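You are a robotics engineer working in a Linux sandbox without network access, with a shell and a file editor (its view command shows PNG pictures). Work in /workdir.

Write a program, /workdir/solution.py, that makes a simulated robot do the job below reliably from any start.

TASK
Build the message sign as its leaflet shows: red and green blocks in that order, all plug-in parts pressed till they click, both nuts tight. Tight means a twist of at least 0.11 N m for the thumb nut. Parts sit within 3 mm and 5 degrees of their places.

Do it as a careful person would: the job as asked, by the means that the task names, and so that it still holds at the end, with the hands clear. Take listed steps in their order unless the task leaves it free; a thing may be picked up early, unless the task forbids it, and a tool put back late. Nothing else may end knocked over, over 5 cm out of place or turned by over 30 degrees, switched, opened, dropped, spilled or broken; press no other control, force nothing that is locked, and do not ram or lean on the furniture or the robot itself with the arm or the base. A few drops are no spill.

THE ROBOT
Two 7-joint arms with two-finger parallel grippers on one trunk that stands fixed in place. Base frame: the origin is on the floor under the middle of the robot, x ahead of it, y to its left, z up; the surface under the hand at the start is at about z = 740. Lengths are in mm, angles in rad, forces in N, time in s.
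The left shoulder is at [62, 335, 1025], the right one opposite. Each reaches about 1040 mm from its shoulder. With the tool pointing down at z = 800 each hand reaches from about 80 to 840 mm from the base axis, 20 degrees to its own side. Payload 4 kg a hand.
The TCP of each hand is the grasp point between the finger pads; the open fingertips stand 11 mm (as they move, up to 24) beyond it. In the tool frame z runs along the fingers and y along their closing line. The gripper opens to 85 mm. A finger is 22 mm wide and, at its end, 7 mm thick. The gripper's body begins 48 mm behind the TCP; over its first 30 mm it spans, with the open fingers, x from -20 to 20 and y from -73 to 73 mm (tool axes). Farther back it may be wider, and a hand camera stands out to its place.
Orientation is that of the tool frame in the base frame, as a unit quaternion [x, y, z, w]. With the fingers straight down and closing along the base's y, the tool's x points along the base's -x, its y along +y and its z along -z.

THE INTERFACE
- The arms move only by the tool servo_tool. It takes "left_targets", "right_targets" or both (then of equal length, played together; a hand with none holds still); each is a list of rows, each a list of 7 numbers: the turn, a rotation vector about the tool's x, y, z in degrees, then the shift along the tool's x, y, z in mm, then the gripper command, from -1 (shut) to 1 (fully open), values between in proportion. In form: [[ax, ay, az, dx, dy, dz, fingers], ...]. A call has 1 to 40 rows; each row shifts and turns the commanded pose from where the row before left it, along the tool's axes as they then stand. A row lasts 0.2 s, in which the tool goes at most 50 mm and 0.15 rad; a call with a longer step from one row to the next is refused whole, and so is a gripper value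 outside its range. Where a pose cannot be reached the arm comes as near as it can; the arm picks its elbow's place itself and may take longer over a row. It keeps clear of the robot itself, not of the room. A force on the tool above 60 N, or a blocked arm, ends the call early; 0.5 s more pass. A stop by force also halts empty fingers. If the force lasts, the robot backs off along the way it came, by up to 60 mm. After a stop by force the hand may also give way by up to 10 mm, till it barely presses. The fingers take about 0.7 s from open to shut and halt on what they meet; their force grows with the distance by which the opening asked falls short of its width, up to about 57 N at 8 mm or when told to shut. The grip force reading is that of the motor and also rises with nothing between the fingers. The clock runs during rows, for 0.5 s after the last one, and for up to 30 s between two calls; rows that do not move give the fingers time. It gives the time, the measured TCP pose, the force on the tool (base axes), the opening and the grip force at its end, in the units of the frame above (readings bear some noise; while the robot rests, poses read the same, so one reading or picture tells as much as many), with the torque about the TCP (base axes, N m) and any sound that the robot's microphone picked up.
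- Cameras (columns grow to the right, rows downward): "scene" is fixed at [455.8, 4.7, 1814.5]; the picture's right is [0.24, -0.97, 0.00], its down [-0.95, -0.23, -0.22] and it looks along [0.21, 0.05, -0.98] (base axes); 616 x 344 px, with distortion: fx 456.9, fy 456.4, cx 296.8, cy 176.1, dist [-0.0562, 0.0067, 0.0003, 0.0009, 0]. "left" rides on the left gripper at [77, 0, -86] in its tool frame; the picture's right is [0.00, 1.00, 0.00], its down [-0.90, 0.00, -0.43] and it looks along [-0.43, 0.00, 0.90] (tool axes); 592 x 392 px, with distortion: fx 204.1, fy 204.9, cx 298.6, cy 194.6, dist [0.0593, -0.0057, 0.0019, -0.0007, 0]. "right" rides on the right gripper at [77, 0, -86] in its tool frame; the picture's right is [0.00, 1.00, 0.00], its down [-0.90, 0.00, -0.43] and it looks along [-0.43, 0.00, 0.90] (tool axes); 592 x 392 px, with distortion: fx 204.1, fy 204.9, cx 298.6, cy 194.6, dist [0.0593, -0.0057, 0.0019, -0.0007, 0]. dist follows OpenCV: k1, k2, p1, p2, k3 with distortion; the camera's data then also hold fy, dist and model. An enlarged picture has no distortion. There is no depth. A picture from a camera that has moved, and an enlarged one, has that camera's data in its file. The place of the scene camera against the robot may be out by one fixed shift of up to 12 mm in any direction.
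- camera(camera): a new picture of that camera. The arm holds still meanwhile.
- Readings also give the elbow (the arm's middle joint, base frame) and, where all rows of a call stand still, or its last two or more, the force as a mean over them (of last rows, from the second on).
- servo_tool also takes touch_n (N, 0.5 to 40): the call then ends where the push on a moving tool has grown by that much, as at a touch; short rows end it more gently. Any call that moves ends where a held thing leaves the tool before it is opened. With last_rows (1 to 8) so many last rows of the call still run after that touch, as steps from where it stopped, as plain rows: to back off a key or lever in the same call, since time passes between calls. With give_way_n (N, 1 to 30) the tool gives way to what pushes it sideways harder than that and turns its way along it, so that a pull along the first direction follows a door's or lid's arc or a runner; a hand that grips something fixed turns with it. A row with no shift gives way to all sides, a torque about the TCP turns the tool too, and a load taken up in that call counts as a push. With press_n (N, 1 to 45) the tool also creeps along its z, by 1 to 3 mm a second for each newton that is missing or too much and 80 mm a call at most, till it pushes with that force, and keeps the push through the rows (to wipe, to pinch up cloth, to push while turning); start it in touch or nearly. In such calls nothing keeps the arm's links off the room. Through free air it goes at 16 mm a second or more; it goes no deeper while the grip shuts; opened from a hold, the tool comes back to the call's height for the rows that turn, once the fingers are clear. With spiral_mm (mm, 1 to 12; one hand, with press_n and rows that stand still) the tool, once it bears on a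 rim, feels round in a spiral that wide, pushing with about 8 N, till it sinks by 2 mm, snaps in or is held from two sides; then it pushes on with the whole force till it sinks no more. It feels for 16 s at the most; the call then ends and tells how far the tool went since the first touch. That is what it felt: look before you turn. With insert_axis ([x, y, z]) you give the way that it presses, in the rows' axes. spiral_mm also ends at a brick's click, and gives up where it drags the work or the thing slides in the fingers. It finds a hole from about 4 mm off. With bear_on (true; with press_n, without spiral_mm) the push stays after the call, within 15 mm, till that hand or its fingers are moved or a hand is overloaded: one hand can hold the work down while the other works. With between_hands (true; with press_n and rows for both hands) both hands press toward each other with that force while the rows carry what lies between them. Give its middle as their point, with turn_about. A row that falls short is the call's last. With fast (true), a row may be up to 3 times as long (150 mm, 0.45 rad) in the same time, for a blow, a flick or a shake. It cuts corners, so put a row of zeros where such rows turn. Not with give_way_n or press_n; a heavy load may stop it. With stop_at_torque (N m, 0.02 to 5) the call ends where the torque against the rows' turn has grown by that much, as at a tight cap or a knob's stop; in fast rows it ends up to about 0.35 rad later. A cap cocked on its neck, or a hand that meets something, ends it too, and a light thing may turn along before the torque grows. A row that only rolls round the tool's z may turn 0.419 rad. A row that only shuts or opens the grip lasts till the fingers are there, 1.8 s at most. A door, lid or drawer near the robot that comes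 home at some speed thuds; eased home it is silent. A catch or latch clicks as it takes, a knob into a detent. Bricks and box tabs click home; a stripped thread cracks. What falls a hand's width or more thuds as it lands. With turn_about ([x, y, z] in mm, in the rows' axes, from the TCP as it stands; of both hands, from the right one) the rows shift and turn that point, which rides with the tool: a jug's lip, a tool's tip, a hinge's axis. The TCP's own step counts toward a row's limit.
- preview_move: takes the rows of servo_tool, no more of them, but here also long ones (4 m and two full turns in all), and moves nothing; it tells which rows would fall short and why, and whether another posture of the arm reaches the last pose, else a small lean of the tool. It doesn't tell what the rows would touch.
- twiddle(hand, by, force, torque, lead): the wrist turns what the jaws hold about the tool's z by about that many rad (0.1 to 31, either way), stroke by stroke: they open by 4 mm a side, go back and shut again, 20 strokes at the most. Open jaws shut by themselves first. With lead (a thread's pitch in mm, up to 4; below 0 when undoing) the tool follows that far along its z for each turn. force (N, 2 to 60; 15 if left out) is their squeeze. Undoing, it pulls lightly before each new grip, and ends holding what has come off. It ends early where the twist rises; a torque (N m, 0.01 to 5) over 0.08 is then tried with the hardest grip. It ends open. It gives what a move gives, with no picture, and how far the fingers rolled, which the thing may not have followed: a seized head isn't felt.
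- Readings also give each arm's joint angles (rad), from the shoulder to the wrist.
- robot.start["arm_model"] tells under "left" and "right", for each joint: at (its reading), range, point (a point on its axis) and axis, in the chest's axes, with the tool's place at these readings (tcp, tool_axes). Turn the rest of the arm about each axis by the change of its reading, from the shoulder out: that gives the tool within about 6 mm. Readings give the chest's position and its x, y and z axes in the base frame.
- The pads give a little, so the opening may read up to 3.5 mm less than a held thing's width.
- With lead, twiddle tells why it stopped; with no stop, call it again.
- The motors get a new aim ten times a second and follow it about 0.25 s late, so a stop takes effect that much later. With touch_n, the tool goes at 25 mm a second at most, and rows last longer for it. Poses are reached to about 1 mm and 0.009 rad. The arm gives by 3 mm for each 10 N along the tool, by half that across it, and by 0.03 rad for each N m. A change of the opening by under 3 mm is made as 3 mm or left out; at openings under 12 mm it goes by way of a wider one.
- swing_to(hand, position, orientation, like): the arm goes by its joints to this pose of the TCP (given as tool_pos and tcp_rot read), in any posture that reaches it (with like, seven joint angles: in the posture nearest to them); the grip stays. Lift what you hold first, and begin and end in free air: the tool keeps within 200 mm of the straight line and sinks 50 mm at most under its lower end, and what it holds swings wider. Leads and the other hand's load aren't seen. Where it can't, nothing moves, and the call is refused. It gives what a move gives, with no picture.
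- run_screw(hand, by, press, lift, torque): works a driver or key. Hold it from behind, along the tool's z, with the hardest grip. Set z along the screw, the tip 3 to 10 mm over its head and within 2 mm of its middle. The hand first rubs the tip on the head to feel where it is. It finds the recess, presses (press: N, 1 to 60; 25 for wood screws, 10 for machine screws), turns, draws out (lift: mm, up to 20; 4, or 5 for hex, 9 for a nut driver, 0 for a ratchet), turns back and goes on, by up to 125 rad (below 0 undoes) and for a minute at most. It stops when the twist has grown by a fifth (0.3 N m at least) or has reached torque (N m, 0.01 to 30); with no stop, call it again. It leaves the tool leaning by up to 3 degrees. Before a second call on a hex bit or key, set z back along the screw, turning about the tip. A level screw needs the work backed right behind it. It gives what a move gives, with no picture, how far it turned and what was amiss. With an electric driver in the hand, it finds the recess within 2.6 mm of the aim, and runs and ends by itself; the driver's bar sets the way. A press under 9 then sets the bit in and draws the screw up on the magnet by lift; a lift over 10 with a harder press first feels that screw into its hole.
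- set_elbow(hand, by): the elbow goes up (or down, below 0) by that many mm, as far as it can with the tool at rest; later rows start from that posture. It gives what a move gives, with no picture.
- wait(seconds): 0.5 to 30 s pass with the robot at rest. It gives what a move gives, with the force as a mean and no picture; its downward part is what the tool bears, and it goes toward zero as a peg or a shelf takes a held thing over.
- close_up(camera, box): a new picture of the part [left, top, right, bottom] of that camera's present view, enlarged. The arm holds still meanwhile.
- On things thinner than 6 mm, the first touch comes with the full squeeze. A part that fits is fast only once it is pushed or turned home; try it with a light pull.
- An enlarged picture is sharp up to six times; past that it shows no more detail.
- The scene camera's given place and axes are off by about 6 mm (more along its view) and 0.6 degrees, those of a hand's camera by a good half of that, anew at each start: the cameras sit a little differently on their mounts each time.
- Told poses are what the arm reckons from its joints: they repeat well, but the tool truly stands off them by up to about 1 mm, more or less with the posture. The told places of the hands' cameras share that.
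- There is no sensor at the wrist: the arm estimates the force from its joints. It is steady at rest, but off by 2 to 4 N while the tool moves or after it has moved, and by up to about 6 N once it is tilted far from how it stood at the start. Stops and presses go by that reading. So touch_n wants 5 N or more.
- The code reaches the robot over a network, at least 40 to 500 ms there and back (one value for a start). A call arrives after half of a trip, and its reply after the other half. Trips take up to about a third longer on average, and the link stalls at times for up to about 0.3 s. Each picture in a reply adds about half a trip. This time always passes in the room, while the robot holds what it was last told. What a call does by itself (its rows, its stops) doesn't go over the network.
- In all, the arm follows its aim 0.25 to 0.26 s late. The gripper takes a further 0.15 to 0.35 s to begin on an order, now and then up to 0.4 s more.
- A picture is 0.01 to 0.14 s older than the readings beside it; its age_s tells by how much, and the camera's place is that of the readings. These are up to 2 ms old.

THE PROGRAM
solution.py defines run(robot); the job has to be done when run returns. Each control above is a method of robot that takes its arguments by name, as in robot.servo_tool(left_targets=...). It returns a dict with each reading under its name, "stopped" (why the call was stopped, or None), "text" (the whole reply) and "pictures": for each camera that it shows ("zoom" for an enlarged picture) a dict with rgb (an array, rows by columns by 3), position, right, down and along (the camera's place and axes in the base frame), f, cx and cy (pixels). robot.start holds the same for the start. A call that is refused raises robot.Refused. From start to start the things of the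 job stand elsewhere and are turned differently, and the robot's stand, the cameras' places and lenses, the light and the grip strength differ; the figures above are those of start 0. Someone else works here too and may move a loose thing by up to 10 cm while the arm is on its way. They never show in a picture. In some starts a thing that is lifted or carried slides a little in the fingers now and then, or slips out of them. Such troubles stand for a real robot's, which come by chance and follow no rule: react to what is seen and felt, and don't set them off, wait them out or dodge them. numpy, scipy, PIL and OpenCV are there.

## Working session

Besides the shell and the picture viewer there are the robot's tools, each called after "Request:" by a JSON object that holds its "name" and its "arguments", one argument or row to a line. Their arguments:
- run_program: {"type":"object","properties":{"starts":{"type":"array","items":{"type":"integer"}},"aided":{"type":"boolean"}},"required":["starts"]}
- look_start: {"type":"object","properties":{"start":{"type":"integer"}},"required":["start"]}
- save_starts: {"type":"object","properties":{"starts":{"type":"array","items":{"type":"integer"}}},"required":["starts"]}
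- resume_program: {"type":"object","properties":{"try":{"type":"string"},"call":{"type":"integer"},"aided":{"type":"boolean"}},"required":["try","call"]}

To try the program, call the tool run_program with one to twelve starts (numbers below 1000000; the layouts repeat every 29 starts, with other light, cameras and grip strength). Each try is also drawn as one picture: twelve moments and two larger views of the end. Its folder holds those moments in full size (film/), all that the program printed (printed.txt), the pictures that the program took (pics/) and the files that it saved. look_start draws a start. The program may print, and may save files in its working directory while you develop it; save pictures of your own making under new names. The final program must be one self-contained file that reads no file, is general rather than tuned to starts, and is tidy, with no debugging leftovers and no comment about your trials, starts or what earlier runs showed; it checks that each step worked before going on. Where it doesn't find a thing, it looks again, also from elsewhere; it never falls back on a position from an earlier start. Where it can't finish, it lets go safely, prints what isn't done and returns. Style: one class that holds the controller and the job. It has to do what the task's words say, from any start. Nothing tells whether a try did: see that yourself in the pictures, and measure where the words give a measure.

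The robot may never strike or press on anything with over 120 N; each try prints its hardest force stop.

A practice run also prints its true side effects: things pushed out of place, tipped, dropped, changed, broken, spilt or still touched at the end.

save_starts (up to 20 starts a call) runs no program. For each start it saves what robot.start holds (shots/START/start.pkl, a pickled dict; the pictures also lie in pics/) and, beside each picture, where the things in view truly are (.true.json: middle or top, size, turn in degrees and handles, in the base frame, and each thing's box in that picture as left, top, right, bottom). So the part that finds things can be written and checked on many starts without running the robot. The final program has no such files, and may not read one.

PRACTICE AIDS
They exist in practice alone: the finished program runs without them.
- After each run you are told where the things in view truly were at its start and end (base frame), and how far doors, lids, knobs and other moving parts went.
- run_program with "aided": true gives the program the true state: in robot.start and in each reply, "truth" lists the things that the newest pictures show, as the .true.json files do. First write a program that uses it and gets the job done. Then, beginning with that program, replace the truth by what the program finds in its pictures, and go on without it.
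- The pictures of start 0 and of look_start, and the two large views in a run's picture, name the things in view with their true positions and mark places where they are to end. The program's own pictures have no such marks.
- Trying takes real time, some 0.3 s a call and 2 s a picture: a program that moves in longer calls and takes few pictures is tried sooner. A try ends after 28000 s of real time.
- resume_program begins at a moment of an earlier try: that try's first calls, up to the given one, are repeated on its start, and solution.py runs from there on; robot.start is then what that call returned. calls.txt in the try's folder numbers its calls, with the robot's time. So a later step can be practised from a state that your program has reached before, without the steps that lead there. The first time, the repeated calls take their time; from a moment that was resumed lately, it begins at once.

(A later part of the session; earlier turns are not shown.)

Request:
{"name": "run_program", "arguments": {
  "starts": [103,109,111,112,113,114,115,116,117,118]
}}

```text
start 103: the program ran to its end; ended at 3317 s after 1306 calls; force stops 0; side effects: none; picture: runs/048_start103/film.png
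truly, at the start (base frame, mm): sign back plate middle [618.0, -91.0, 764.0], turned -86.0 degrees; driver board middle [454.0, 112.0, 758.0], turned -92.0 degrees; sign surround middle [467.0, -272.0, 752.0], turned -88.0 degrees; sign window middle [721.0, 109.0, 755.0], turned -93.0 degrees; sign bezel middle [762.0, -254.0, 756.0], turned -86.0 degrees; green dot matrix block middle [618.0, 224.0, 747.0], turned 169.0 degrees; red dot matrix block middle [560.0, 155.0, 747.0], turned -44.0 degrees; red dot matrix block middle [565.0, -510.0, 747.0], turned 51.0 degrees; green dot matrix block middle [740.0, -475.0, 747.0], turned 121.0 degrees; red dot matrix block middle [570.0, 309.0, 747.0], turned -63.0 degrees; red dot matrix block middle [634.0, 128.0, 747.0], turned -84.0 degrees; controller card middle [666.0, -489.0, 747.0], turned 12.0 degrees; buzzer middle [552.0, -334.0, 748.0], turned -7.0 degrees; thumb nut middle [547.0, -289.0, 747.0], turned 50.0 degrees; thumb nut middle [578.0, -407.0, 747.0], turned 101.0 degrees; parts rest middle [454.0, 112.0, 747.0], turned -92.0 degrees
truly, at the end (base frame, mm): sign back plate middle [629.0, -92.0, 764.0], turned -82.0 degrees; driver board middle [629.0, -91.0, 756.0], turned -82.0 degrees; sign surround middle [630.0, -92.0, 760.0], turned -83.0 degrees; sign window middle [630.0, -92.0, 774.0], turned -82.0 degrees; sign bezel middle [621.0, -92.0, 784.0], turned -85.0 degrees; green dot matrix block middle [617.0, 5.0, 762.0], turned 98.0 degrees; red dot matrix block middle [627.0, -72.0, 762.0], turned -82.0 degrees; red dot matrix block middle [637.0, -149.0, 762.0], turned 98.0 degrees; green dot matrix block middle [632.0, -111.0, 762.0], turned -82.0 degrees; red dot matrix block middle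 [642.0, -187.0, 762.0], turned -82.0 degrees; red dot matrix block middle [622.0, -34.0, 762.0], turned -82.0 degrees; controller card middle [647.0, -222.0, 762.0], turned 98.0 degrees; thumb nut middle [609.0, 65.0, 788.0], turned -179.0 degrees; thumb nut middle [579.0, -411.0, 747.0], turned 90.0 degrees; power lead middle [569.0, -625.0, 743.0]; power plug middle [664.0, -577.0, 747.0], turned -90.0 degrees
4.6 ] 0.23362370620317982 149 [-0.089, 0.869, -0.419, 1.304, 0.368, 1.038, 0.201] [377.8, -363.9, 1297.9] [2.4, -1.0, -0.4] []
SHORT right  [-1.57  4.49 -5.3 ] 0.11038856856967875 149 [-0.054, 0.857, -0.368, 1.319, 0.323, 1.023, 0.216] [376.0, -352.9, 1302.0] [0.3, -0.5, 0.6] []
SHORT right  [-1.17  5.2  -4.7 ] 0.2689633826143278 149 [-0.03, 0.85, -0.326, 1.319, 0.286, 1.014, 0.237] [374.0, -345.1, 1303.9] [1.4, -0.2, -0.8] []
SHORT right  [-0.92  5.31 -4.9 ] 0.15611299880454169 149 [-0.014, 0.846, -0.293, 1.316, 0.255, 1.014, 0.264] [374.0, -340.0, 1305.0] [1.3, 0.5, 0.2] []
SHORT right  [-0.58  4.78 -5.6 ] 0.16242306104043058 150 [0.003, 0.841, -0.26, 1.319, 0.229, 1.009, 0.283] [373.0, -334.0, 1307.0] [2.0, -0.8, 0.6] []
SHORT right  [-1.5   4.04 -5.1 ] 0.13650989979884418 148 [0.016, 0.84, -0.236, 1.318, 0.209, 1.007, 0.297] [372.2, -330.9, 1307.1] [2.6, -1.2, 0.7] []
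SHORT right  [ 0.07  5.01 -6.  ] 0.1875358019658194 149 [0.023, 0.84, -0.216, 1.316, 0.19, 1.005, 0.307] [372.1, -328.0, 1307.1] [1.4, 0.7, -0.3] []
SHORT right  [-0.36  3.89 -5.3 ] 0.13307936371903578 149 [0.035, 0.836, -0.201, 1.316, 0.178, 1.005, 0.316] [371.9, -324.1, 1308.0] [1.2, -0.8, 0.2] []
Trouble: the thumb nut does not go in.
SHORT right  [-0.33  2.26 -5.5 ] 0.13137368822341222 149 [-0.075, 0.867, -0.41, 1.312, 0.363, 1.031, 0.195] [378.2, -360.0, 1299.0] [2.0, -0.5, 0.0] []
SHORT right  [-0.7   4.91 -5.4 ] 0.23787560880398959 149 [-0.051, 0.859, -0.361, 1.314, 0.318, 1.023, 0.223] [376.0, -352.0, 1301.0] [1.5, -1.4, 0.2] []
SHORT right  [ 0.54  4.43 -4.7 ] 0.1442971697603054 148 [-0.026, 0.853, -0.321, 1.3, 0.279, 1.035, 0.246] [375.2, -344.0, 1303.1] [1.4, -0.7, -0.3] []
SHORT right  [-0.5  6.3 -5.3] 0.27896241980884806 148 [-0.009, 0.85, -0.29, 1.302, 0.251, 1.03, 0.265] [375.1, -338.0, 1304.0] [2.4, -1.2, 1.5] []
SHORT right  [-2.05  4.92 -6.  ] 0.2815176935315266 148 [0.007, 0.84, -0.258, 1.318, 0.23, 1.014, 0.279] [372.0, -333.9, 1307.0] [2.1, 0.4, 0.9] []
SHORT right  [-1.62  5.8  -5.  ] 0.3382853539862114 147 [0.017, 0.841, -0.237, 1.307, 0.206, 1.021, 0.293] [372.9, -330.1, 1306.2] [1.8, -1.9, 0.6] []
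SHORT right  [-1.49  4.78 -5.7 ] 0.0862292756337631 148 [0.021, 0.838, -0.22, 1.314, 0.19, 1.012, 0.314] [372.0, -329.1, 1308.0] [1.7, -1.0, -0.4] []
SHORT right  [-1.04  4.93 -5.6 ] 0.040009190736504004 148 [0.035, 0.836, -0.202, 1.312, 0.176, 1.011, 0.318] [372.1, -323.9, 1308.0] [0.5, 0.1, 0.8] []
Trouble: the thumb nut does not go in.
Stopped. Not fitted: thumb nut.

start 109: the program ran to its end; ended at 1580 s after 713 calls; force stops 0; side effects: none; picture: runs/048_start109/film.png
truly, at the start (base frame, mm): sign back plate middle [727.0, -59.0, 764.0], turned -90.0 degrees; driver board middle [554.0, 102.0, 758.0], turned -91.0 degrees; sign surround middle [558.0, -263.0, 752.0], turned -88.0 degrees; sign window middle [870.0, 136.0, 755.0], turned -80.0 degrees; sign bezel middle [884.0, -253.0, 756.0], turned -86.0 degrees; green dot matrix block middle [737.0, 167.0, 747.0], turned 170.0 degrees; red dot matrix block middle [635.0, 178.0, 747.0], turned -100.0 degrees; red dot matrix block middle [644.0, -346.0, 747.0], turned 55.0 degrees; green dot matrix block middle [732.0, -282.0, 747.0], turned 150.0 degrees; red dot matrix block middle [722.0, 225.0, 747.0], turned 4.0 degrees; red dot matrix block middle [654.0, 264.0, 747.0], turned 102.0 degrees; controller card middle [715.0, -518.0, 747.0], turned 71.0 degrees; buzzer middle [624.0, -475.0, 748.0], turned 31.0 degrees; thumb nut middle [739.0, -458.0, 747.0], turned 103.0 degrees; thumb nut middle [623.0, -154.0, 747.0], turned -163.0 degrees; parts rest middle [554.0, 102.0, 747.0], turned -91.0 degrees
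truly, at the end (base frame, mm): sign back plate middle [673.0, -64.0, 764.0], turned -89.0 degrees; driver board middle [673.0, -65.0, 756.0], turned -89.0 degrees; sign surround middle [673.0, -65.0, 760.0], turned -89.0 degrees; sign window middle [673.0, -64.0, 773.0], turned -89.0 degrees; sign bezel middle [673.0, -64.0, 777.0], turned -89.0 degrees; green dot matrix block middle [672.0, 32.0, 762.0], turned 91.0 degrees; red dot matrix block middle [672.0, -6.0, 762.0], turned -89.0 degrees; red dot matrix block middle [673.0, -45.0, 762.0], turned 91.0 degrees; green dot matrix block middle [674.0, -84.0, 762.0], turned -89.0 degrees; red dot matrix block middle [674.0, -123.0, 762.0], turned 91.0 degrees; red dot matrix block middle [675.0, -162.0, 762.0], turned 92.0 degrees; thumb nut middle [676.0, -222.0, 787.0], turned 129.0 degrees; thumb nut middle [671.0, 94.0, 787.0], turned -161.0 degrees; power lead middle [669.0, -625.0, 743.0]; power supply middle [702.0, 700.0, 754.0], turned -93.0 degrees; power plug middle [764.0, -577.0, 747.0], turned -90.0 degrees
SHORT left  [-3.27  3.49 -3.91] 0.30570955418317963 42 [0.295, 1.162, -0.478, 0.74, 0.442, 1.309, 0.946] [429.9, 224.0, 1195.0] [-0.2, 0.2, -2.8] []
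Trouble: the fingers missed the red block.
SHORT right  [-0.59 -5.69 -1.11] 0.25551001205336 76 [0.098, 1.098, -0.602, 0.942, 0.559, 1.239, 0.984] [432.1, -300.0, 1220.0] [0.2, 0.2, 0.2] []
SHORT right stopped in row 2 (right hand): the held thing left the tool; the commanded pose is now the measured one [-0.33 -0.69 -0.2 ] 0.16478645988443613 110 [0.199, 0.981, -0.634, 1.131, 0.559, 1.192, 0.754] [401.9, -268.0, 1262.0] [-1.0, -0.3, -0.2] ['stopped in row 2 (right hand): the held thing left the tool; the commanded pose is now the measured one']
Trouble: the red block slipped.
SHORT right  [ 4.62 -3.31 -0.71] 1.3208429502104202 165 [-0.394, 0.799, -0.26, 1.347, 0.222, 1.031, -0.126] [335.0, -450.9, 1320.0] [-1.0, -0.9, 0.0] []
The sign is built.

start 111: the program ran to its end; ended at 1226 s after 528 calls; force stops 0; side effects: none; picture: runs/048_start111/film.png
truly, at the start (base frame, mm): sign back plate middle [633.0, 30.0, 764.0], turned -87.0 degrees; driver board middle [522.0, 228.0, 758.0], turned -88.0 degrees; sign surround middle [538.0, -132.0, 752.0], turned -89.0 degrees; sign window middle [819.0, 233.0, 755.0], turned -79.0 degrees; sign bezel middle [778.0, -165.0, 756.0], turned -90.0 degrees; green dot matrix block middle [595.0, 412.0, 747.0], turned -133.0 degrees; red dot matrix block middle [609.0, 277.0, 747.0], turned -155.0 degrees; red dot matrix block middle [638.0, -243.0, 747.0], turned 96.0 degrees; green dot matrix block middle [544.0, -363.0, 747.0], turned -163.0 degrees; red dot matrix block middle [677.0, 407.0, 747.0], turned 51.0 degrees; red dot matrix block middle [701.0, 257.0, 747.0], turned -164.0 degrees; controller card middle [854.0, -132.0, 747.0], turned -2.0 degrees; buzzer middle [682.0,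 -347.0, 748.0], turned -9.0 degrees; thumb nut middle [488.0, -339.0, 747.0], turned -120.0 degrees; thumb nut middle [724.0, 112.0, 747.0], turned 121.0 degrees; parts rest middle [522.0, 228.0, 747.0], turned -88.0 degrees
truly, at the end (base frame, mm): sign back plate middle [633.0, 31.0, 764.0], turned -86.0 degrees; driver board middle [633.0, 30.0, 756.0], turned -86.0 degrees; sign surround middle [633.0, 30.0, 760.0], turned -86.0 degrees; sign window middle [633.0, 30.0, 773.0], turned -86.0 degrees; sign bezel middle [632.0, 31.0, 777.0], turned -86.0 degrees; green dot matrix block middle [626.0, 127.0, 762.0], turned 95.0 degrees; red dot matrix block middle [631.0, 50.0, 762.0], turned 94.0 degrees; red dot matrix block middle [637.0, -28.0, 762.0], turned 94.0 degrees; green dot matrix block middle [634.0, 11.0, 762.0], turned -86.0 degrees; red dot matrix block middle [640.0, -67.0, 762.0], turned -86.0 degrees; red dot matrix block middle [628.0, 88.0, 762.0], turned 94.0 degrees; buzzer middle [623.0, 162.0, 762.0], turned -66.0 degrees; thumb nut middle [644.0, -127.0, 787.0], turned -107.0 degrees; thumb nut middle [621.0, 188.0, 787.0], turned 118.0 degrees; power lead middle [619.0, -525.0, 743.0]; power plug middle [714.0, -477.0, 747.0], turned -90.0 degrees
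The sign is built.

start 112: the program ran to its end; ended at 896 s after 507 calls; force stops 0; side effects: none; picture: runs/048_start112/film.png
truly, at the start (base frame, mm): sign back plate middle [672.0, -51.0, 764.0], turned -94.0 degrees; driver board middle [539.0, 143.0, 758.0], turned -101.0 degrees; sign surround middle [530.0, -215.0, 752.0], turned -90.0 degrees; sign window middle [778.0, 175.0, 755.0], turned -90.0 degrees; sign bezel middle [779.0, -198.0, 756.0], turned -91.0 degrees; green dot matrix block middle [698.0, 355.0, 747.0], turned -135.0 degrees; red dot matrix block middle [694.0, 205.0, 747.0], turned 160.0 degrees; red dot matrix block middle [868.0, -405.0, 747.0], turned 79.0 degrees; green dot matrix block middle [638.0, -318.0, 747.0], turned -91.0 degrees; red dot matrix block middle [649.0, 282.0, 747.0], turned 29.0 degrees; red dot matrix block middle [508.0, 368.0, 747.0], turned -178.0 degrees; controller card middle [797.0, -458.0, 747.0], turned -138.0 degrees; buzzer middle [469.0, -110.0, 748.0], turned 168.0 degrees; thumb nut middle [703.0, -419.0, 747.0], turned 95.0 degrees; thumb nut middle [589.0, -243.0, 747.0], turned 20.0 degrees; buzzer holder middle [690.0, -320.0, 745.0], turned -90.0 degrees
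truly, at the end (base frame, mm): sign back plate middle [662.0, -51.0, 764.0], turned -84.0 degrees; driver board middle [662.0, -51.0, 756.0], turned -84.0 degrees; sign surround middle [530.0, -215.0, 752.0], turned -90.0 degrees; sign window middle [778.0, 175.0, 755.0], turned -90.0 degrees; sign bezel middle [779.0, -198.0, 756.0], turned -91.0 degrees; green dot matrix block middle [652.0, 45.0, 762.0], turned 96.0 degrees; red dot matrix block middle [656.0, 7.0, 762.0], turned 96.0 degrees; red dot matrix block middle [667.0, -109.0, 762.0], turned -84.0 degrees; green dot matrix block middle [664.0, -71.0, 762.0], turned -84.0 degrees; red dot matrix block middle [660.0, -32.0, 762.0], turned -84.0 degrees; red dot matrix block middle [671.0, -148.0, 762.0], turned -85.0 degrees; controller card middle [797.0, -458.0, 747.0], turned -138.0 degrees; buzzer middle [459.0, -145.0, 749.0], turned 157.0 degrees; thumb nut middle [703.0, -419.0, 747.0], turned 95.0 degrees; thumb nut middle [589.0, -243.0, 747.0], turned 20.0 degrees; power lead middle [619.0, -575.0, 743.0]
SHORT left  [-3.78 -0.44  1.5 ] 0.312062529392019 118 [0.56, 0.942, -0.572, 1.178, 0.497, 1.155, -0.351] [349.9, 155.1, 1274.9] [1.3, 1.3, -2.3] []
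Trouble: the fingers missed the buzzer.
Trouble: the buzzer is not where it was seen.
Trouble: the buzzer has shifted in the fingers.
Trouble: the buzzer is not where it was seen.
Trouble: the buzzer is no longer there.
Trouble: the buzzer is no longer there.
Stopped. Not fitted: buzzer, controller card, surround, window, bezel, thumb nut, thumb nut.

start 113: the program ran to its end; ended at 1246 s after 588 calls; force stops 0; side effects: none; picture: runs/048_start113/film.png
truly, at the start (base frame, mm): sign back plate middle [705.0, 18.0, 764.0], turned -90.0 degrees; driver board middle [586.0, 267.0, 758.0], turned -93.0 degrees; sign surround middle [559.0, -113.0, 752.0], turned -95.0 degrees; sign window middle [849.0, 250.0, 755.0], turned -85.0 degrees; sign bezel middle [844.0, -161.0, 756.0], turned -86.0 degrees; green dot matrix block middle [755.0, 330.0, 747.0], turned -103.0 degrees; red dot matrix block middle [750.0, 249.0, 747.0], turned 127.0 degrees; red dot matrix block middle [758.0, -219.0, 747.0], turned 94.0 degrees; green dot matrix block middle [771.0, -378.0, 747.0], turned -83.0 degrees; red dot matrix block middle [693.0, 321.0, 747.0], turned -89.0 degrees; red dot matrix block middle [717.0, 392.0, 747.0], turned -90.0 degrees; controller card middle [655.0, -198.0, 747.0], turned 67.0 degrees; buzzer middle [639.0, -105.0, 748.0], turned 49.0 degrees; thumb nut middle [647.0, -298.0, 747.0], turned 76.0 degrees; thumb nut middle [688.0, -244.0, 747.0], turned -1.0 degrees; parts rest middle [586.0, 267.0, 747.0], turned -93.0 degrees
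truly, at the end (base frame, mm): sign back plate middle [666.0, 94.0, 764.0], turned -96.0 degrees; driver board middle [665.0, 93.0, 756.0], turned -96.0 degrees; sign surround middle [665.0, 94.0, 760.0], turned -96.0 degrees; sign window middle [665.0, 94.0, 773.0], turned -96.0 degrees; sign bezel middle [665.0, 94.0, 777.0], turned -96.0 degrees; green dot matrix block middle [675.0, 190.0, 762.0], turned 84.0 degrees; red dot matrix block middle [667.0, 113.0, 762.0], turned 84.0 degrees; red dot matrix block middle [656.0, -3.0, 762.0], turned 84.0 degrees; green dot matrix block middle [664.0, 74.0, 762.0], turned -96.0 degrees; red dot matrix block middle [671.0, 151.0, 762.0], turned -96.0 degrees; red dot matrix block middle [660.0, 35.0, 762.0], turned 84.0 degrees; controller card middle [653.0, -38.0, 762.0], turned 84.0 degrees; buzzer middle [678.0, 225.0, 762.0], turned -77.0 degrees; thumb nut middle [650.0, -63.0, 787.0], turned 103.0 degrees; thumb nut middle [681.0, 251.0, 787.0], turned -2.0 degrees; power lead middle [669.0, -525.0, 743.0]
The sign is built.

start 114: the program ran to its end; ended at 557 s after 324 calls; force stops 0; side effects: test stand tipped; test stand was pushed out of place; picture: runs/048_start114/film.png
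truly, at the start (base frame, mm): sign back plate middle [667.0, 99.0, 764.0], turned -82.0 degrees; driver board middle [535.0, 315.0, 758.0], turned -90.0 degrees; sign surround middle [483.0, -176.0, 752.0], turned -93.0 degrees; sign window middle [783.0, 277.0, 755.0], turned -88.0 degrees; sign bezel middle [817.0, -121.0, 756.0], turned -92.0 degrees; green dot matrix block middle [874.0, 302.0, 747.0], turned 163.0 degrees; red dot matrix block middle [629.0, 423.0, 747.0], turned 147.0 degrees; red dot matrix block middle [570.0, -50.0, 747.0], turned 20.0 degrees; green dot matrix block middle [561.0, 46.0, 747.0], turned 119.0 degrees; red dot matrix block middle [703.0, 382.0, 747.0], turned 21.0 degrees; red dot matrix block middle [618.0, 337.0, 747.0], turned -11.0 degrees; controller card middle [479.0, 85.0, 747.0], turned -111.0 degrees; buzzer middle [636.0, -224.0, 748.0], turned 91.0 degrees; thumb nut middle [805.0, -376.0, 747.0], turned -34.0 degrees; thumb nut middle [699.0, -275.0, 747.0], turned -171.0 degrees; parts rest middle [535.0, 315.0, 747.0], turned -90.0 degrees
truly, at the end (base frame, mm): sign back plate middle [657.0, 85.0, 764.0], turned -90.0 degrees; driver board middle [657.0, 84.0, 756.0], turned -90.0 degrees; sign surround middle [483.0, -176.0, 752.0], turned -93.0 degrees; sign window middle [783.0, 277.0, 755.0], turned -88.0 degrees; sign bezel middle [817.0, -121.0, 756.0], turned -92.0 degrees; green dot matrix block middle [762.0, 218.0, 764.0], turned 159.0 degrees; red dot matrix block middle [629.0, 423.0, 747.0], turned 147.0 degrees; red dot matrix block middle [657.0, 143.0, 762.0], turned -90.0 degrees; green dot matrix block middle [658.0, 181.0, 762.0], turned 90.0 degrees; red dot matrix block middle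 [703.0, 382.0, 747.0], turned 21.0 degrees; red dot matrix block middle [657.0, 104.0, 762.0], turned -90.0 degrees; controller card middle [479.0, 85.0, 747.0], turned -111.0 degrees; buzzer middle [636.0, -224.0, 748.0], turned 91.0 degrees; thumb nut middle [805.0, -376.0, 747.0], turned -34.0 degrees; thumb nut middle [699.0, -275.0, 747.0], turned -171.0 degrees; power lead middle [619.0, -475.0, 743.0]
SHORT left stopped in row 6 (left hand): the held thing left the tool; the commanded pose is now the measured one [154.72 134.1   -0.56] 8.274323906870663 257 [0.161, 0.798, -0.175, 1.475, 0.38, 0.471, -0.419] [357.0, 286.9, 1320.0] [0.3, -0.4, -3.3] ['stopped in row 6 (left hand): the held thing left the tool; the commanded pose is now the measured one']
Trouble: the green block slipped.
SHORT right  [-6.51 -8.52  6.69] 1.6344166865234182 146 [-0.468, 0.969, -0.101, 1.307, 0.604, 0.077, 0.267] [367.0, -491.0, 1263.0] [-15.1, -2.6, 7.9] []
SHORT right stopped in row 1 (right hand): the arm was blocked (hand on something outside); the commanded pose is now the measured one [ -2.69 -13.82  41.84] 5.498657142327762 147 [-0.37, 0.972, 0.077, 1.356, 0.548, -0.07, 0.216] [382.1, -461.2, 1261.1] [-4.6, 4.8, 0.6] ['stops so far: 1', 'stopped in row 1 (right hand): the arm was blocked (hand on something outside); the commanded pose is now the measured one']
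Trouble: the green block is not where it was seen.
SHORT right  [ 1.82 -3.35  3.02] 0.9813224964623959 153 [-0.045, 0.531, 0.185, 1.295, -0.143, 1.201, -1.325] [272.9, -345.0, 1387.1] [0.4, -0.2, -0.8] ['stops so far: 1clock: 400.1', 'stops so far: 1']
SHORT right  [-1.04 -5.5  15.23] 1.55309173600942 72 [-0.283, 1.082, -0.145, 0.88, 0.222, 0.658, -0.372] [415.0, -439.0, 1223.1] [-7.7, -1.4, 14.0] ['stops so far: 1clock: 454.4', 'stops so far: 1']
Trouble: the green block is not where it was seen.
SHORT right  [  1.17  -0.8  -12.45] 1.6427725928797503 132 [-0.22, 0.593, 0.045, 1.232, -0.093, 1.194, -1.276] [289.0, -387.1, 1372.9] [2.1, -0.9, -0.7] ['stops so far: 1clock: 459.4', 'stops so far: 1']
Trouble: no green block is in sight.
Trouble: no green block is in sight.
Trouble: no green block is in sight.
Stopped. Not fitted: green block, red block, red block, buzzer, controller card, surround, window, bezel, thumb nut, thumb nut.

start 115: the program ran to its end; ended at 1341 s after 672 calls; force stops 0; side effects: none; picture: runs/048_start115/film.png
truly, at the start (base frame, mm): sign back plate middle [739.0, 103.0, 764.0], turned -91.0 degrees; driver board middle [569.0, 243.0, 758.0], turned -99.0 degrees; sign surround middle [580.0, -115.0, 752.0], turned -90.0 degrees; sign window middle [836.0, 304.0, 755.0], turned -94.0 degrees; sign bezel middle [837.0, -138.0, 756.0], turned -92.0 degrees; green dot matrix block middle [740.0, 456.0, 747.0], turned -118.0 degrees; red dot matrix block middle [666.0, 227.0, 747.0], turned -85.0 degrees; red dot matrix block middle [709.0, -377.0, 747.0], turned -6.0 degrees; green dot matrix block middle [553.0, -331.0, 747.0], turned 104.0 degrees; red dot matrix block middle [664.0, 400.0, 747.0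], turned -99.0 degrees; red dot matrix block middle [748.0, 361.0, 747.0], turned -6.0 degrees; controller card middle [654.0, -141.0, 747.0], turned 123.0 degrees; buzzer middle [762.0, -271.0, 748.0], turned -58.0 degrees; thumb nut middle [675.0, -316.0, 747.0], turned 84.0 degrees; thumb nut middle [763.0, -352.0, 747.0], turned 114.0 degrees; parts rest middle [569.0, 243.0, 747.0], turned -99.0 degrees
truly, at the end (base frame, mm): sign back plate middle [669.0, -3.0, 764.0], turned -84.0 degrees; driver board middle [669.0, -3.0, 756.0], turned -84.0 degrees; sign surround middle [669.0, -3.0, 760.0], turned -84.0 degrees; sign window middle [669.0, -3.0, 773.0], turned -84.0 degrees; sign bezel middle [669.0, -3.0, 777.0], turned -84.0 degrees; green dot matrix block middle [659.0, 94.0, 762.0], turned 96.0 degrees; red dot matrix block middle [663.0, 55.0, 762.0], turned -84.0 degrees; red dot matrix block middle [675.0, -61.0, 762.0], turned 96.0 degrees; green dot matrix block middle [671.0, -22.0, 762.0], turned -84.0 degrees; red dot matrix block middle [679.0, -99.0, 762.0], turned -84.0 degrees; red dot matrix block middle [667.0, 16.0, 762.0], turned -84.0 degrees; controller card middle [683.0, -134.0, 762.0], turned 96.0 degrees; buzzer middle [655.0, 128.0, 762.0], turned -113.0 degrees; thumb nut middle [653.0, 155.0, 787.0], turned 94.0 degrees; thumb nut middle [686.0, -160.0, 787.0], turned 124.0 degrees; power lead middle [669.0, -475.0, 743.0]
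Trouble: the fingers missed the controller card.
SHORT right  [-3.66  1.12  1.9 ] 0.3945574636354252 90 [0.48, 1.038, -0.675, 1.009, 0.602, 1.264, 0.503] [383.2, -170.0, 1242.1] [0.4, 1.0, -0.4] []
The sign is built.

start 116: the program ran to its end; ended at 1237 s after 571 calls; force stops 0; side effects: none; picture: runs/048_start116/film.png
truly, at the start (base frame, mm): sign back plate middle [665.0, -13.0, 764.0], turned -83.0 degrees; driver board middle [503.0, 236.0, 758.0], turned -92.0 degrees; sign surround middle [488.0, -163.0, 752.0], turned -90.0 degrees; sign window middle [791.0, 254.0, 755.0], turned -100.0 degrees; sign bezel middle [784.0, -171.0, 756.0], turned -90.0 degrees; green dot matrix block middle [595.0, 409.0, 747.0], turned 109.0 degrees; red dot matrix block middle [676.0, 381.0, 747.0], turned -37.0 degrees; red dot matrix block middle [570.0, -224.0, 747.0], turned -148.0 degrees; green dot matrix block middle [603.0, -322.0, 747.0], turned -35.0 degrees; red dot matrix block middle [600.0, 216.0, 747.0], turned -115.0 degrees; red dot matrix block middle [631.0, 282.0, 747.0], turned -91.0 degrees; controller card middle [543.0, -418.0, 747.0], turned 74.0 degrees; buzzer middle [548.0, -4.0, 748.0], turned 95.0 degrees; thumb nut middle [854.0, -69.0, 747.0], turned 180.0 degrees; thumb nut middle [692.0, -428.0, 747.0], turned -108.0 degrees; parts rest middle [503.0, 236.0, 747.0], turned -92.0 degrees
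truly, at the end (base frame, mm): sign back plate middle [635.0, -12.0, 764.0], turned -84.0 degrees; driver board middle [635.0, -12.0, 756.0], turned -84.0 degrees; sign surround middle [635.0, -12.0, 760.0], turned -84.0 degrees; sign window middle [635.0, -12.0, 773.0], turned -84.0 degrees; sign bezel middle [635.0, -13.0, 777.0], turned -84.0 degrees; green dot matrix block middle [625.0, 84.0, 762.0], turned 96.0 degrees; red dot matrix block middle [646.0, -109.0, 762.0], turned 96.0 degrees; red dot matrix block middle [633.0, 7.0, 762.0], turned -84.0 degrees; green dot matrix block middle [637.0, -32.0, 762.0], turned 96.0 degrees; red dot matrix block middle [629.0, 45.0, 762.0], turned 96.0 degrees; red dot matrix block middle [642.0, -70.0, 762.0], turned -83.0 degrees; buzzer middle [621.0, 119.0, 762.0], turned 26.0 degrees; thumb nut middle [617.0, 145.0, 787.0], turned 152.0 degrees; thumb nut middle [652.0, -169.0, 787.0], turned -79.0 degrees; power lead middle [619.0, -525.0, 743.0]; power plug middle [714.0, -477.0, 747.0], turned -90.0 degrees
SHORT left  [ 1.06  5.9  -0.8 ] 0.29133880865478295 121 [0.051, 1.005, -0.66, 1.194, 0.607, 1.131, 0.74] [412.9, 319.0, 1254.0] [0.7, 0.9, -1.2] []
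The sign is built.

start 117: the program ran to its end; ended at 519 s after 223 calls; force stops 0; side effects: none; picture: runs/048_start117/film.png
truly, at the start (base frame, mm): sign back plate middle [591.0, -10.0, 764.0], turned 91.0 degrees; driver board middle [415.0, 173.0, 758.0], turned -89.0 degrees; sign surround middle [418.0, -205.0, 752.0], turned -87.0 degrees; sign window middle [689.0, 183.0, 755.0], turned -88.0 degrees; sign bezel middle [697.0, -195.0, 756.0], turned -84.0 degrees; green dot matrix block middle [610.0, 346.0, 747.0], turned 27.0 degrees; red dot matrix block middle [522.0, 249.0, 747.0], turned -91.0 degrees; red dot matrix block middle [579.0, -254.0, 747.0], turned -63.0 degrees; green dot matrix block middle [507.0, -130.0, 747.0], turned -73.0 degrees; red dot matrix block middle [588.0, 269.0, 747.0], turned -3.0 degrees; red dot matrix block middle [506.0, 332.0, 747.0], turned -38.0 degrees; controller card middle [581.0, -468.0, 747.0], turned -169.0 degrees; buzzer middle [488.0, -201.0, 748.0], turned -1.0 degrees; thumb nut middle [643.0, -463.0, 747.0], turned -72.0 degrees; thumb nut middle [494.0, -373.0, 747.0], turned -87.0 degrees; parts rest middle [415.0, 173.0, 747.0], turned -89.0 degrees
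truly, at the end (base frame, mm): sign back plate middle [591.0, -10.0, 764.0], turned 91.0 degrees; driver board middle [493.0, 115.0, 744.0], turned -84.0 degrees; sign surround middle [418.0, -205.0, 752.0], turned -87.0 degrees; sign window middle [689.0, 183.0, 755.0], turned -88.0 degrees; sign bezel middle [697.0, -195.0, 756.0], turned -84.0 degrees; green dot matrix block middle [610.0, 346.0, 747.0], turned 27.0 degrees; red dot matrix block middle [532.0, 253.0, 747.0], turned -77.0 degrees; red dot matrix block middle [634.0, -267.0, 747.0], turned -71.0 degrees; green dot matrix block middle [507.0, -130.0, 747.0], turned -73.0 degrees; red dot matrix block middle [588.0, 269.0, 747.0], turned -3.0 degrees; red dot matrix block middle [506.0, 332.0, 747.0], turned -38.0 degrees; controller card middle [581.0, -468.0, 747.0], turned -169.0 degrees; buzzer middle [488.0, -201.0, 748.0], turned -1.0 degrees; thumb nut middle [643.0, -463.0, 747.0], turned -72.0 degrees; thumb nut middle [494.0, -373.0, 747.0], turned -87.0 degrees; power lead middle [519.0, -575.0, 743.0]
SHORT right stopped in row 4 (right hand): the held thing left the tool; the commanded pose is now the measured one [-24.67  45.61   0.3 ] 0.413024325620263 123 [0.501, 0.988, -0.667, 1.131, 0.585, 1.196, 0.445] [369.9, -167.8, 1259.9] [-0.7, -0.2, 0.8] ['stopped in row 4 (right hand): the held thing left the tool; the commanded pose is now the measured one']
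Trouble: the driver board slipped.
Trouble: the driver board is not where it was seen.
Trouble: the driver board is not where it was seen.
Trouble: the driver board is not where it was seen.
Trouble: the driver board is not where it was seen.
Trouble: the driver board is not where it was seen.
Stopped. Not fitted: driver board, green block, red block, red block, green block, red block, red block, buzzer, controller card, surround, window, bezel, thumb nut, thumb nut.

start 118: the program ran to its end; ended at 1195 s after 494 calls; force stops 0; side effects: none; picture: runs/048_start118/film.png
truly, at the start (base frame, mm): sign back plate middle [644.0, 0.0, 764.0], turned -90.0 degrees; driver board middle [466.0, 205.0, 758.0], turned -96.0 degrees; sign surround middle [480.0, -215.0, 752.0], turned -90.0 degrees; sign window middle [728.0, 175.0, 755.0], turned -90.0 degrees; sign bezel middle [733.0, -195.0, 756.0], turned -91.0 degrees; green dot matrix block middle [627.0, 279.0, 747.0], turned -174.0 degrees; red dot matrix block middle [598.0, 342.0, 747.0], turned 55.0 degrees; red dot matrix block middle [413.0, -233.0, 747.0], turned 79.0 degrees; green dot matrix block middle [453.0, -470.0, 747.0], turned 97.0 degrees; red dot matrix block middle [563.0, 225.0, 747.0], turned 1.0 degrees; red dot matrix block middle [631.0, 209.0, 747.0], turned -5.0 degrees; controller card middle [559.0, -336.0, 747.0], turned 83.0 degrees; buzzer middle [700.0, -450.0, 748.0], turned 150.0 degrees; thumb nut middle [544.0, -133.0, 747.0], turned -177.0 degrees; thumb nut middle [631.0, -267.0, 747.0], turned -143.0 degrees; buzzer holder middle [640.0, -320.0, 745.0], turned -90.0 degrees
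truly, at the end (base frame, mm): sign back plate middle [643.0, -1.0, 764.0], turned -90.0 degrees; driver board middle [643.0, -1.0, 756.0], turned -90.0 degrees; sign surround middle [643.0, -1.0, 760.0], turned -90.0 degrees; sign window middle [643.0, -1.0, 773.0], turned -90.0 degrees; sign bezel middle [643.0, -1.0, 777.0], turned -90.0 degrees; green dot matrix block middle [644.0, 96.0, 762.0], turned 90.0 degrees; red dot matrix block middle [642.0, -98.0, 762.0], turned 90.0 degrees; red dot matrix block middle [642.0, -59.0, 762.0], turned 90.0 degrees; green dot matrix block middle [643.0, -20.0, 762.0], turned -90.0 degrees; red dot matrix block middle [643.0, 57.0, 762.0], turned -90.0 degrees; red dot matrix block middle [643.0, 18.0, 762.0], turned -90.0 degrees; controller card middle [642.0, -133.0, 762.0], turned 89.0 degrees; buzzer middle [644.0, 131.0, 762.0], turned 88.0 degrees; thumb nut middle [645.0, 157.0, 787.0], turned -159.0 degrees; thumb nut middle [642.0, -159.0, 787.0], turned -145.0 degrees; power lead middle [569.0, -575.0, 743.0]
The sign is built.
```

```bash
cd /workdir; echo "## 103"; awk '/== step window/{f=1} f' runs/048_start103/log.txt | grep -v -E "SHORT|settle" | cut -c1-150 | head -34; echo "## 112"; awk '/== step buzzer/{f=1} f' runs/048_start112/log.txt | sed -E "s/\('(surround|plate|board|rest|bezel|window|nut|card|holder)'[^)]*\),? ?//g" | cut -c1-140 | head -24
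```

```text
## 103
== step window 0 t 614 call 398
  locate window 0.61 0.79 ends 0.65 [721.  108.9 753.7] 87.21
  locate window 0.68 0.93 ends 0.89 [720.7 109.4 754. ] 87.1
pick window left 9.3 0 [-0.3 -0.4  0.1] None
  taken 1.0 [-0.01 -0.   -0.01] [-0.    0.03  0.09]
  held 0.9 [ 0.04 -0.04 -0.16] [-0.01  0.08  0.  ] [0.9, 0.88, 0.65, 0.45]
  sign 1.0 [618.66 -90.42 739.97] 93.42 [0.2  0.29 0.29]
lower window left [0.33 0.28 3.73] False False ends [4.2 3.6] [ 0.16 -0.18  0.03] [-1.0, -1.2, -1.1]
  CHECK window 0.63 [ 0.23 -0.48  0.05] [-0.08 -0.05  0.1 ]
== step bezel 0 t 653 call 423
  locate bezel 0.76 0.84 ends 1.0 [ 762.3 -254.5  753.8] 94.29
  locate bezel 0.74 0.98 ends 1.0 [ 762.  -254.5  753.7] 94.3
pick bezel right 8.2 0 [-0.  -0.2 -0.5] None
  taken 0.65 [0.   0.07 0.  ] [ 0.    0.   -0.07]
  held 0.56 [-0.    0.12  0.23] [ 0.01 -0.53  0.19] [0.56, 0.5, 0.51, 0.42]
  sign 1.0 [618.09 -91.26 739.97] 93.51 [0.2  0.64 0.3 ]
lower bezel right [-0.92 -0.17 14.8 ] True False ends [16.3 14.2] [ 0.09  0.08 -0.04] [0.2, -1.2, -0.2]
lower bezel right [-0.42 -0.47  8.2 ] False False ends [10.3  7.4] [-0.45  0.15  0.17] [-1.9, -1.6, 6.1]
lower bezel right [0.78 0.13 6.5 ] False False ends [7.  6.3] [-0.04  0.23  0.26] [0.0, -2.3, 6.1]
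  CHECK bezel 0.53 [ 0.16  0.28 -0.96] [-0.34  0.05  0.  ]
== step nut 158 t 715 call 455
  locate nut 0.83 0.67 ends 1 [ 547.8 -289.1  739.9] -0.0
  locate nut 0.83 0.84 ends 1 [ 547.3 -289.3  740. ] -0.0
pick nut right 10.0 0 [0.2 0.2 0.1] None
  taken 0.88 [-0.45  0.14 -0.02] [-0.01  0.01  0.  ]
  held 0.71 [ 0.01  0.02 -1.44] [-0.    0.02 -0.  ] [0.71, 0.69, 0.63, 0.0]
  sign 0.9 [619.88 -92.08 740.01] 94.13 [0.23 0.75 0.29]
  stud 35.44 [-0.48 -0.57 -0.  ]
lower nut right [0.18 0.59 4.52] True False 
  thread 4.240000000000009 [2.3, 0.4, 4.3] []
  tw [608.3  65.6 811.9] [0.8, -0.1, 0.2] ['strokes: 6']
  tw [608.1  65.9 810.2] [0.8, 0.3, 1.3] ['strokes: 6', 'stopped: the twist at the wrist rose to the torque asked for']
  CHECK nut 0.88 [ 1.15 -0.79 -0.63] [ 0.3  -0.15  0.  ]
== step nut -158 t 888 call 480
## 112
== step buzzer 132 t 560 call 334
  locate buzzer 0.86 0.97 ends 1 [ 468.5 -109.9  740.1] -0.0
SHORT left  [-3.78 -0.44  1.5 ] 0.312062529392019 118 [0.56, 0.942, -0.572, 1.178, 0.497, 1.155, -0.351] [349.9, 155.1, 1274.9] [1.3, 1.3, -
  locate buzzer 0.87 0.97 ends 1 [ 468.9 -110.   740.1] 0.0
pick buzzer left 10.0 0 [-0.   0.1 -0. ] None
Trouble: the fingers missed the buzzer.
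stock [('buzzer', 818, -590, 0), ]
== step buzzer 132 t 618 call 371
  locate buzzer 0.22 0.36 ends 1 [ 823.6 -601.4  740. ] -0.0
  locate buzzer 0.29 0.36 ends 1 [ 823.8 -611.4  740. ] 0.0
  locate buzzer 0.26 0.45 ends 1 [ 814.8 -612.9  740. ] -0.0
Trouble: the buzzer is not where it was seen.
stock [('buzzer', 464, -140, 0), ]
== step buzzer 132 t 673 call 397
  locate buzzer 0.47 0.45 ends 1 [ 459.8 -147.2  740. ] -0.0
  locate buzzer 0.51 0.42 ends 1 [ 459.  -141.2  740. ] 0.0
  locate buzzer 0.52 0.53 ends 1 [ 459.4 -140.8  740. ] -0.0
  locate buzzer 0.48 0.55 ends 1 [ 459.2 -143.4  740. ] -0.0
pick buzzer left 10.0 0 [-0.4  0.3  0.4] None
  taken 0.29 [0.8 0.4 0. ] [-0.02 -0.   -0.  ]
  held 0.28 [ 0.    0.06 -0.02] [-0.03  0.01 -0.  ] [0.28, 0.3, 0.26, 0.18]
Trouble: the buzzer has shifted in the fingers.
  put buzzer -0.1 0.1
stock [('buzzer', 492, 420, 0), ]
```

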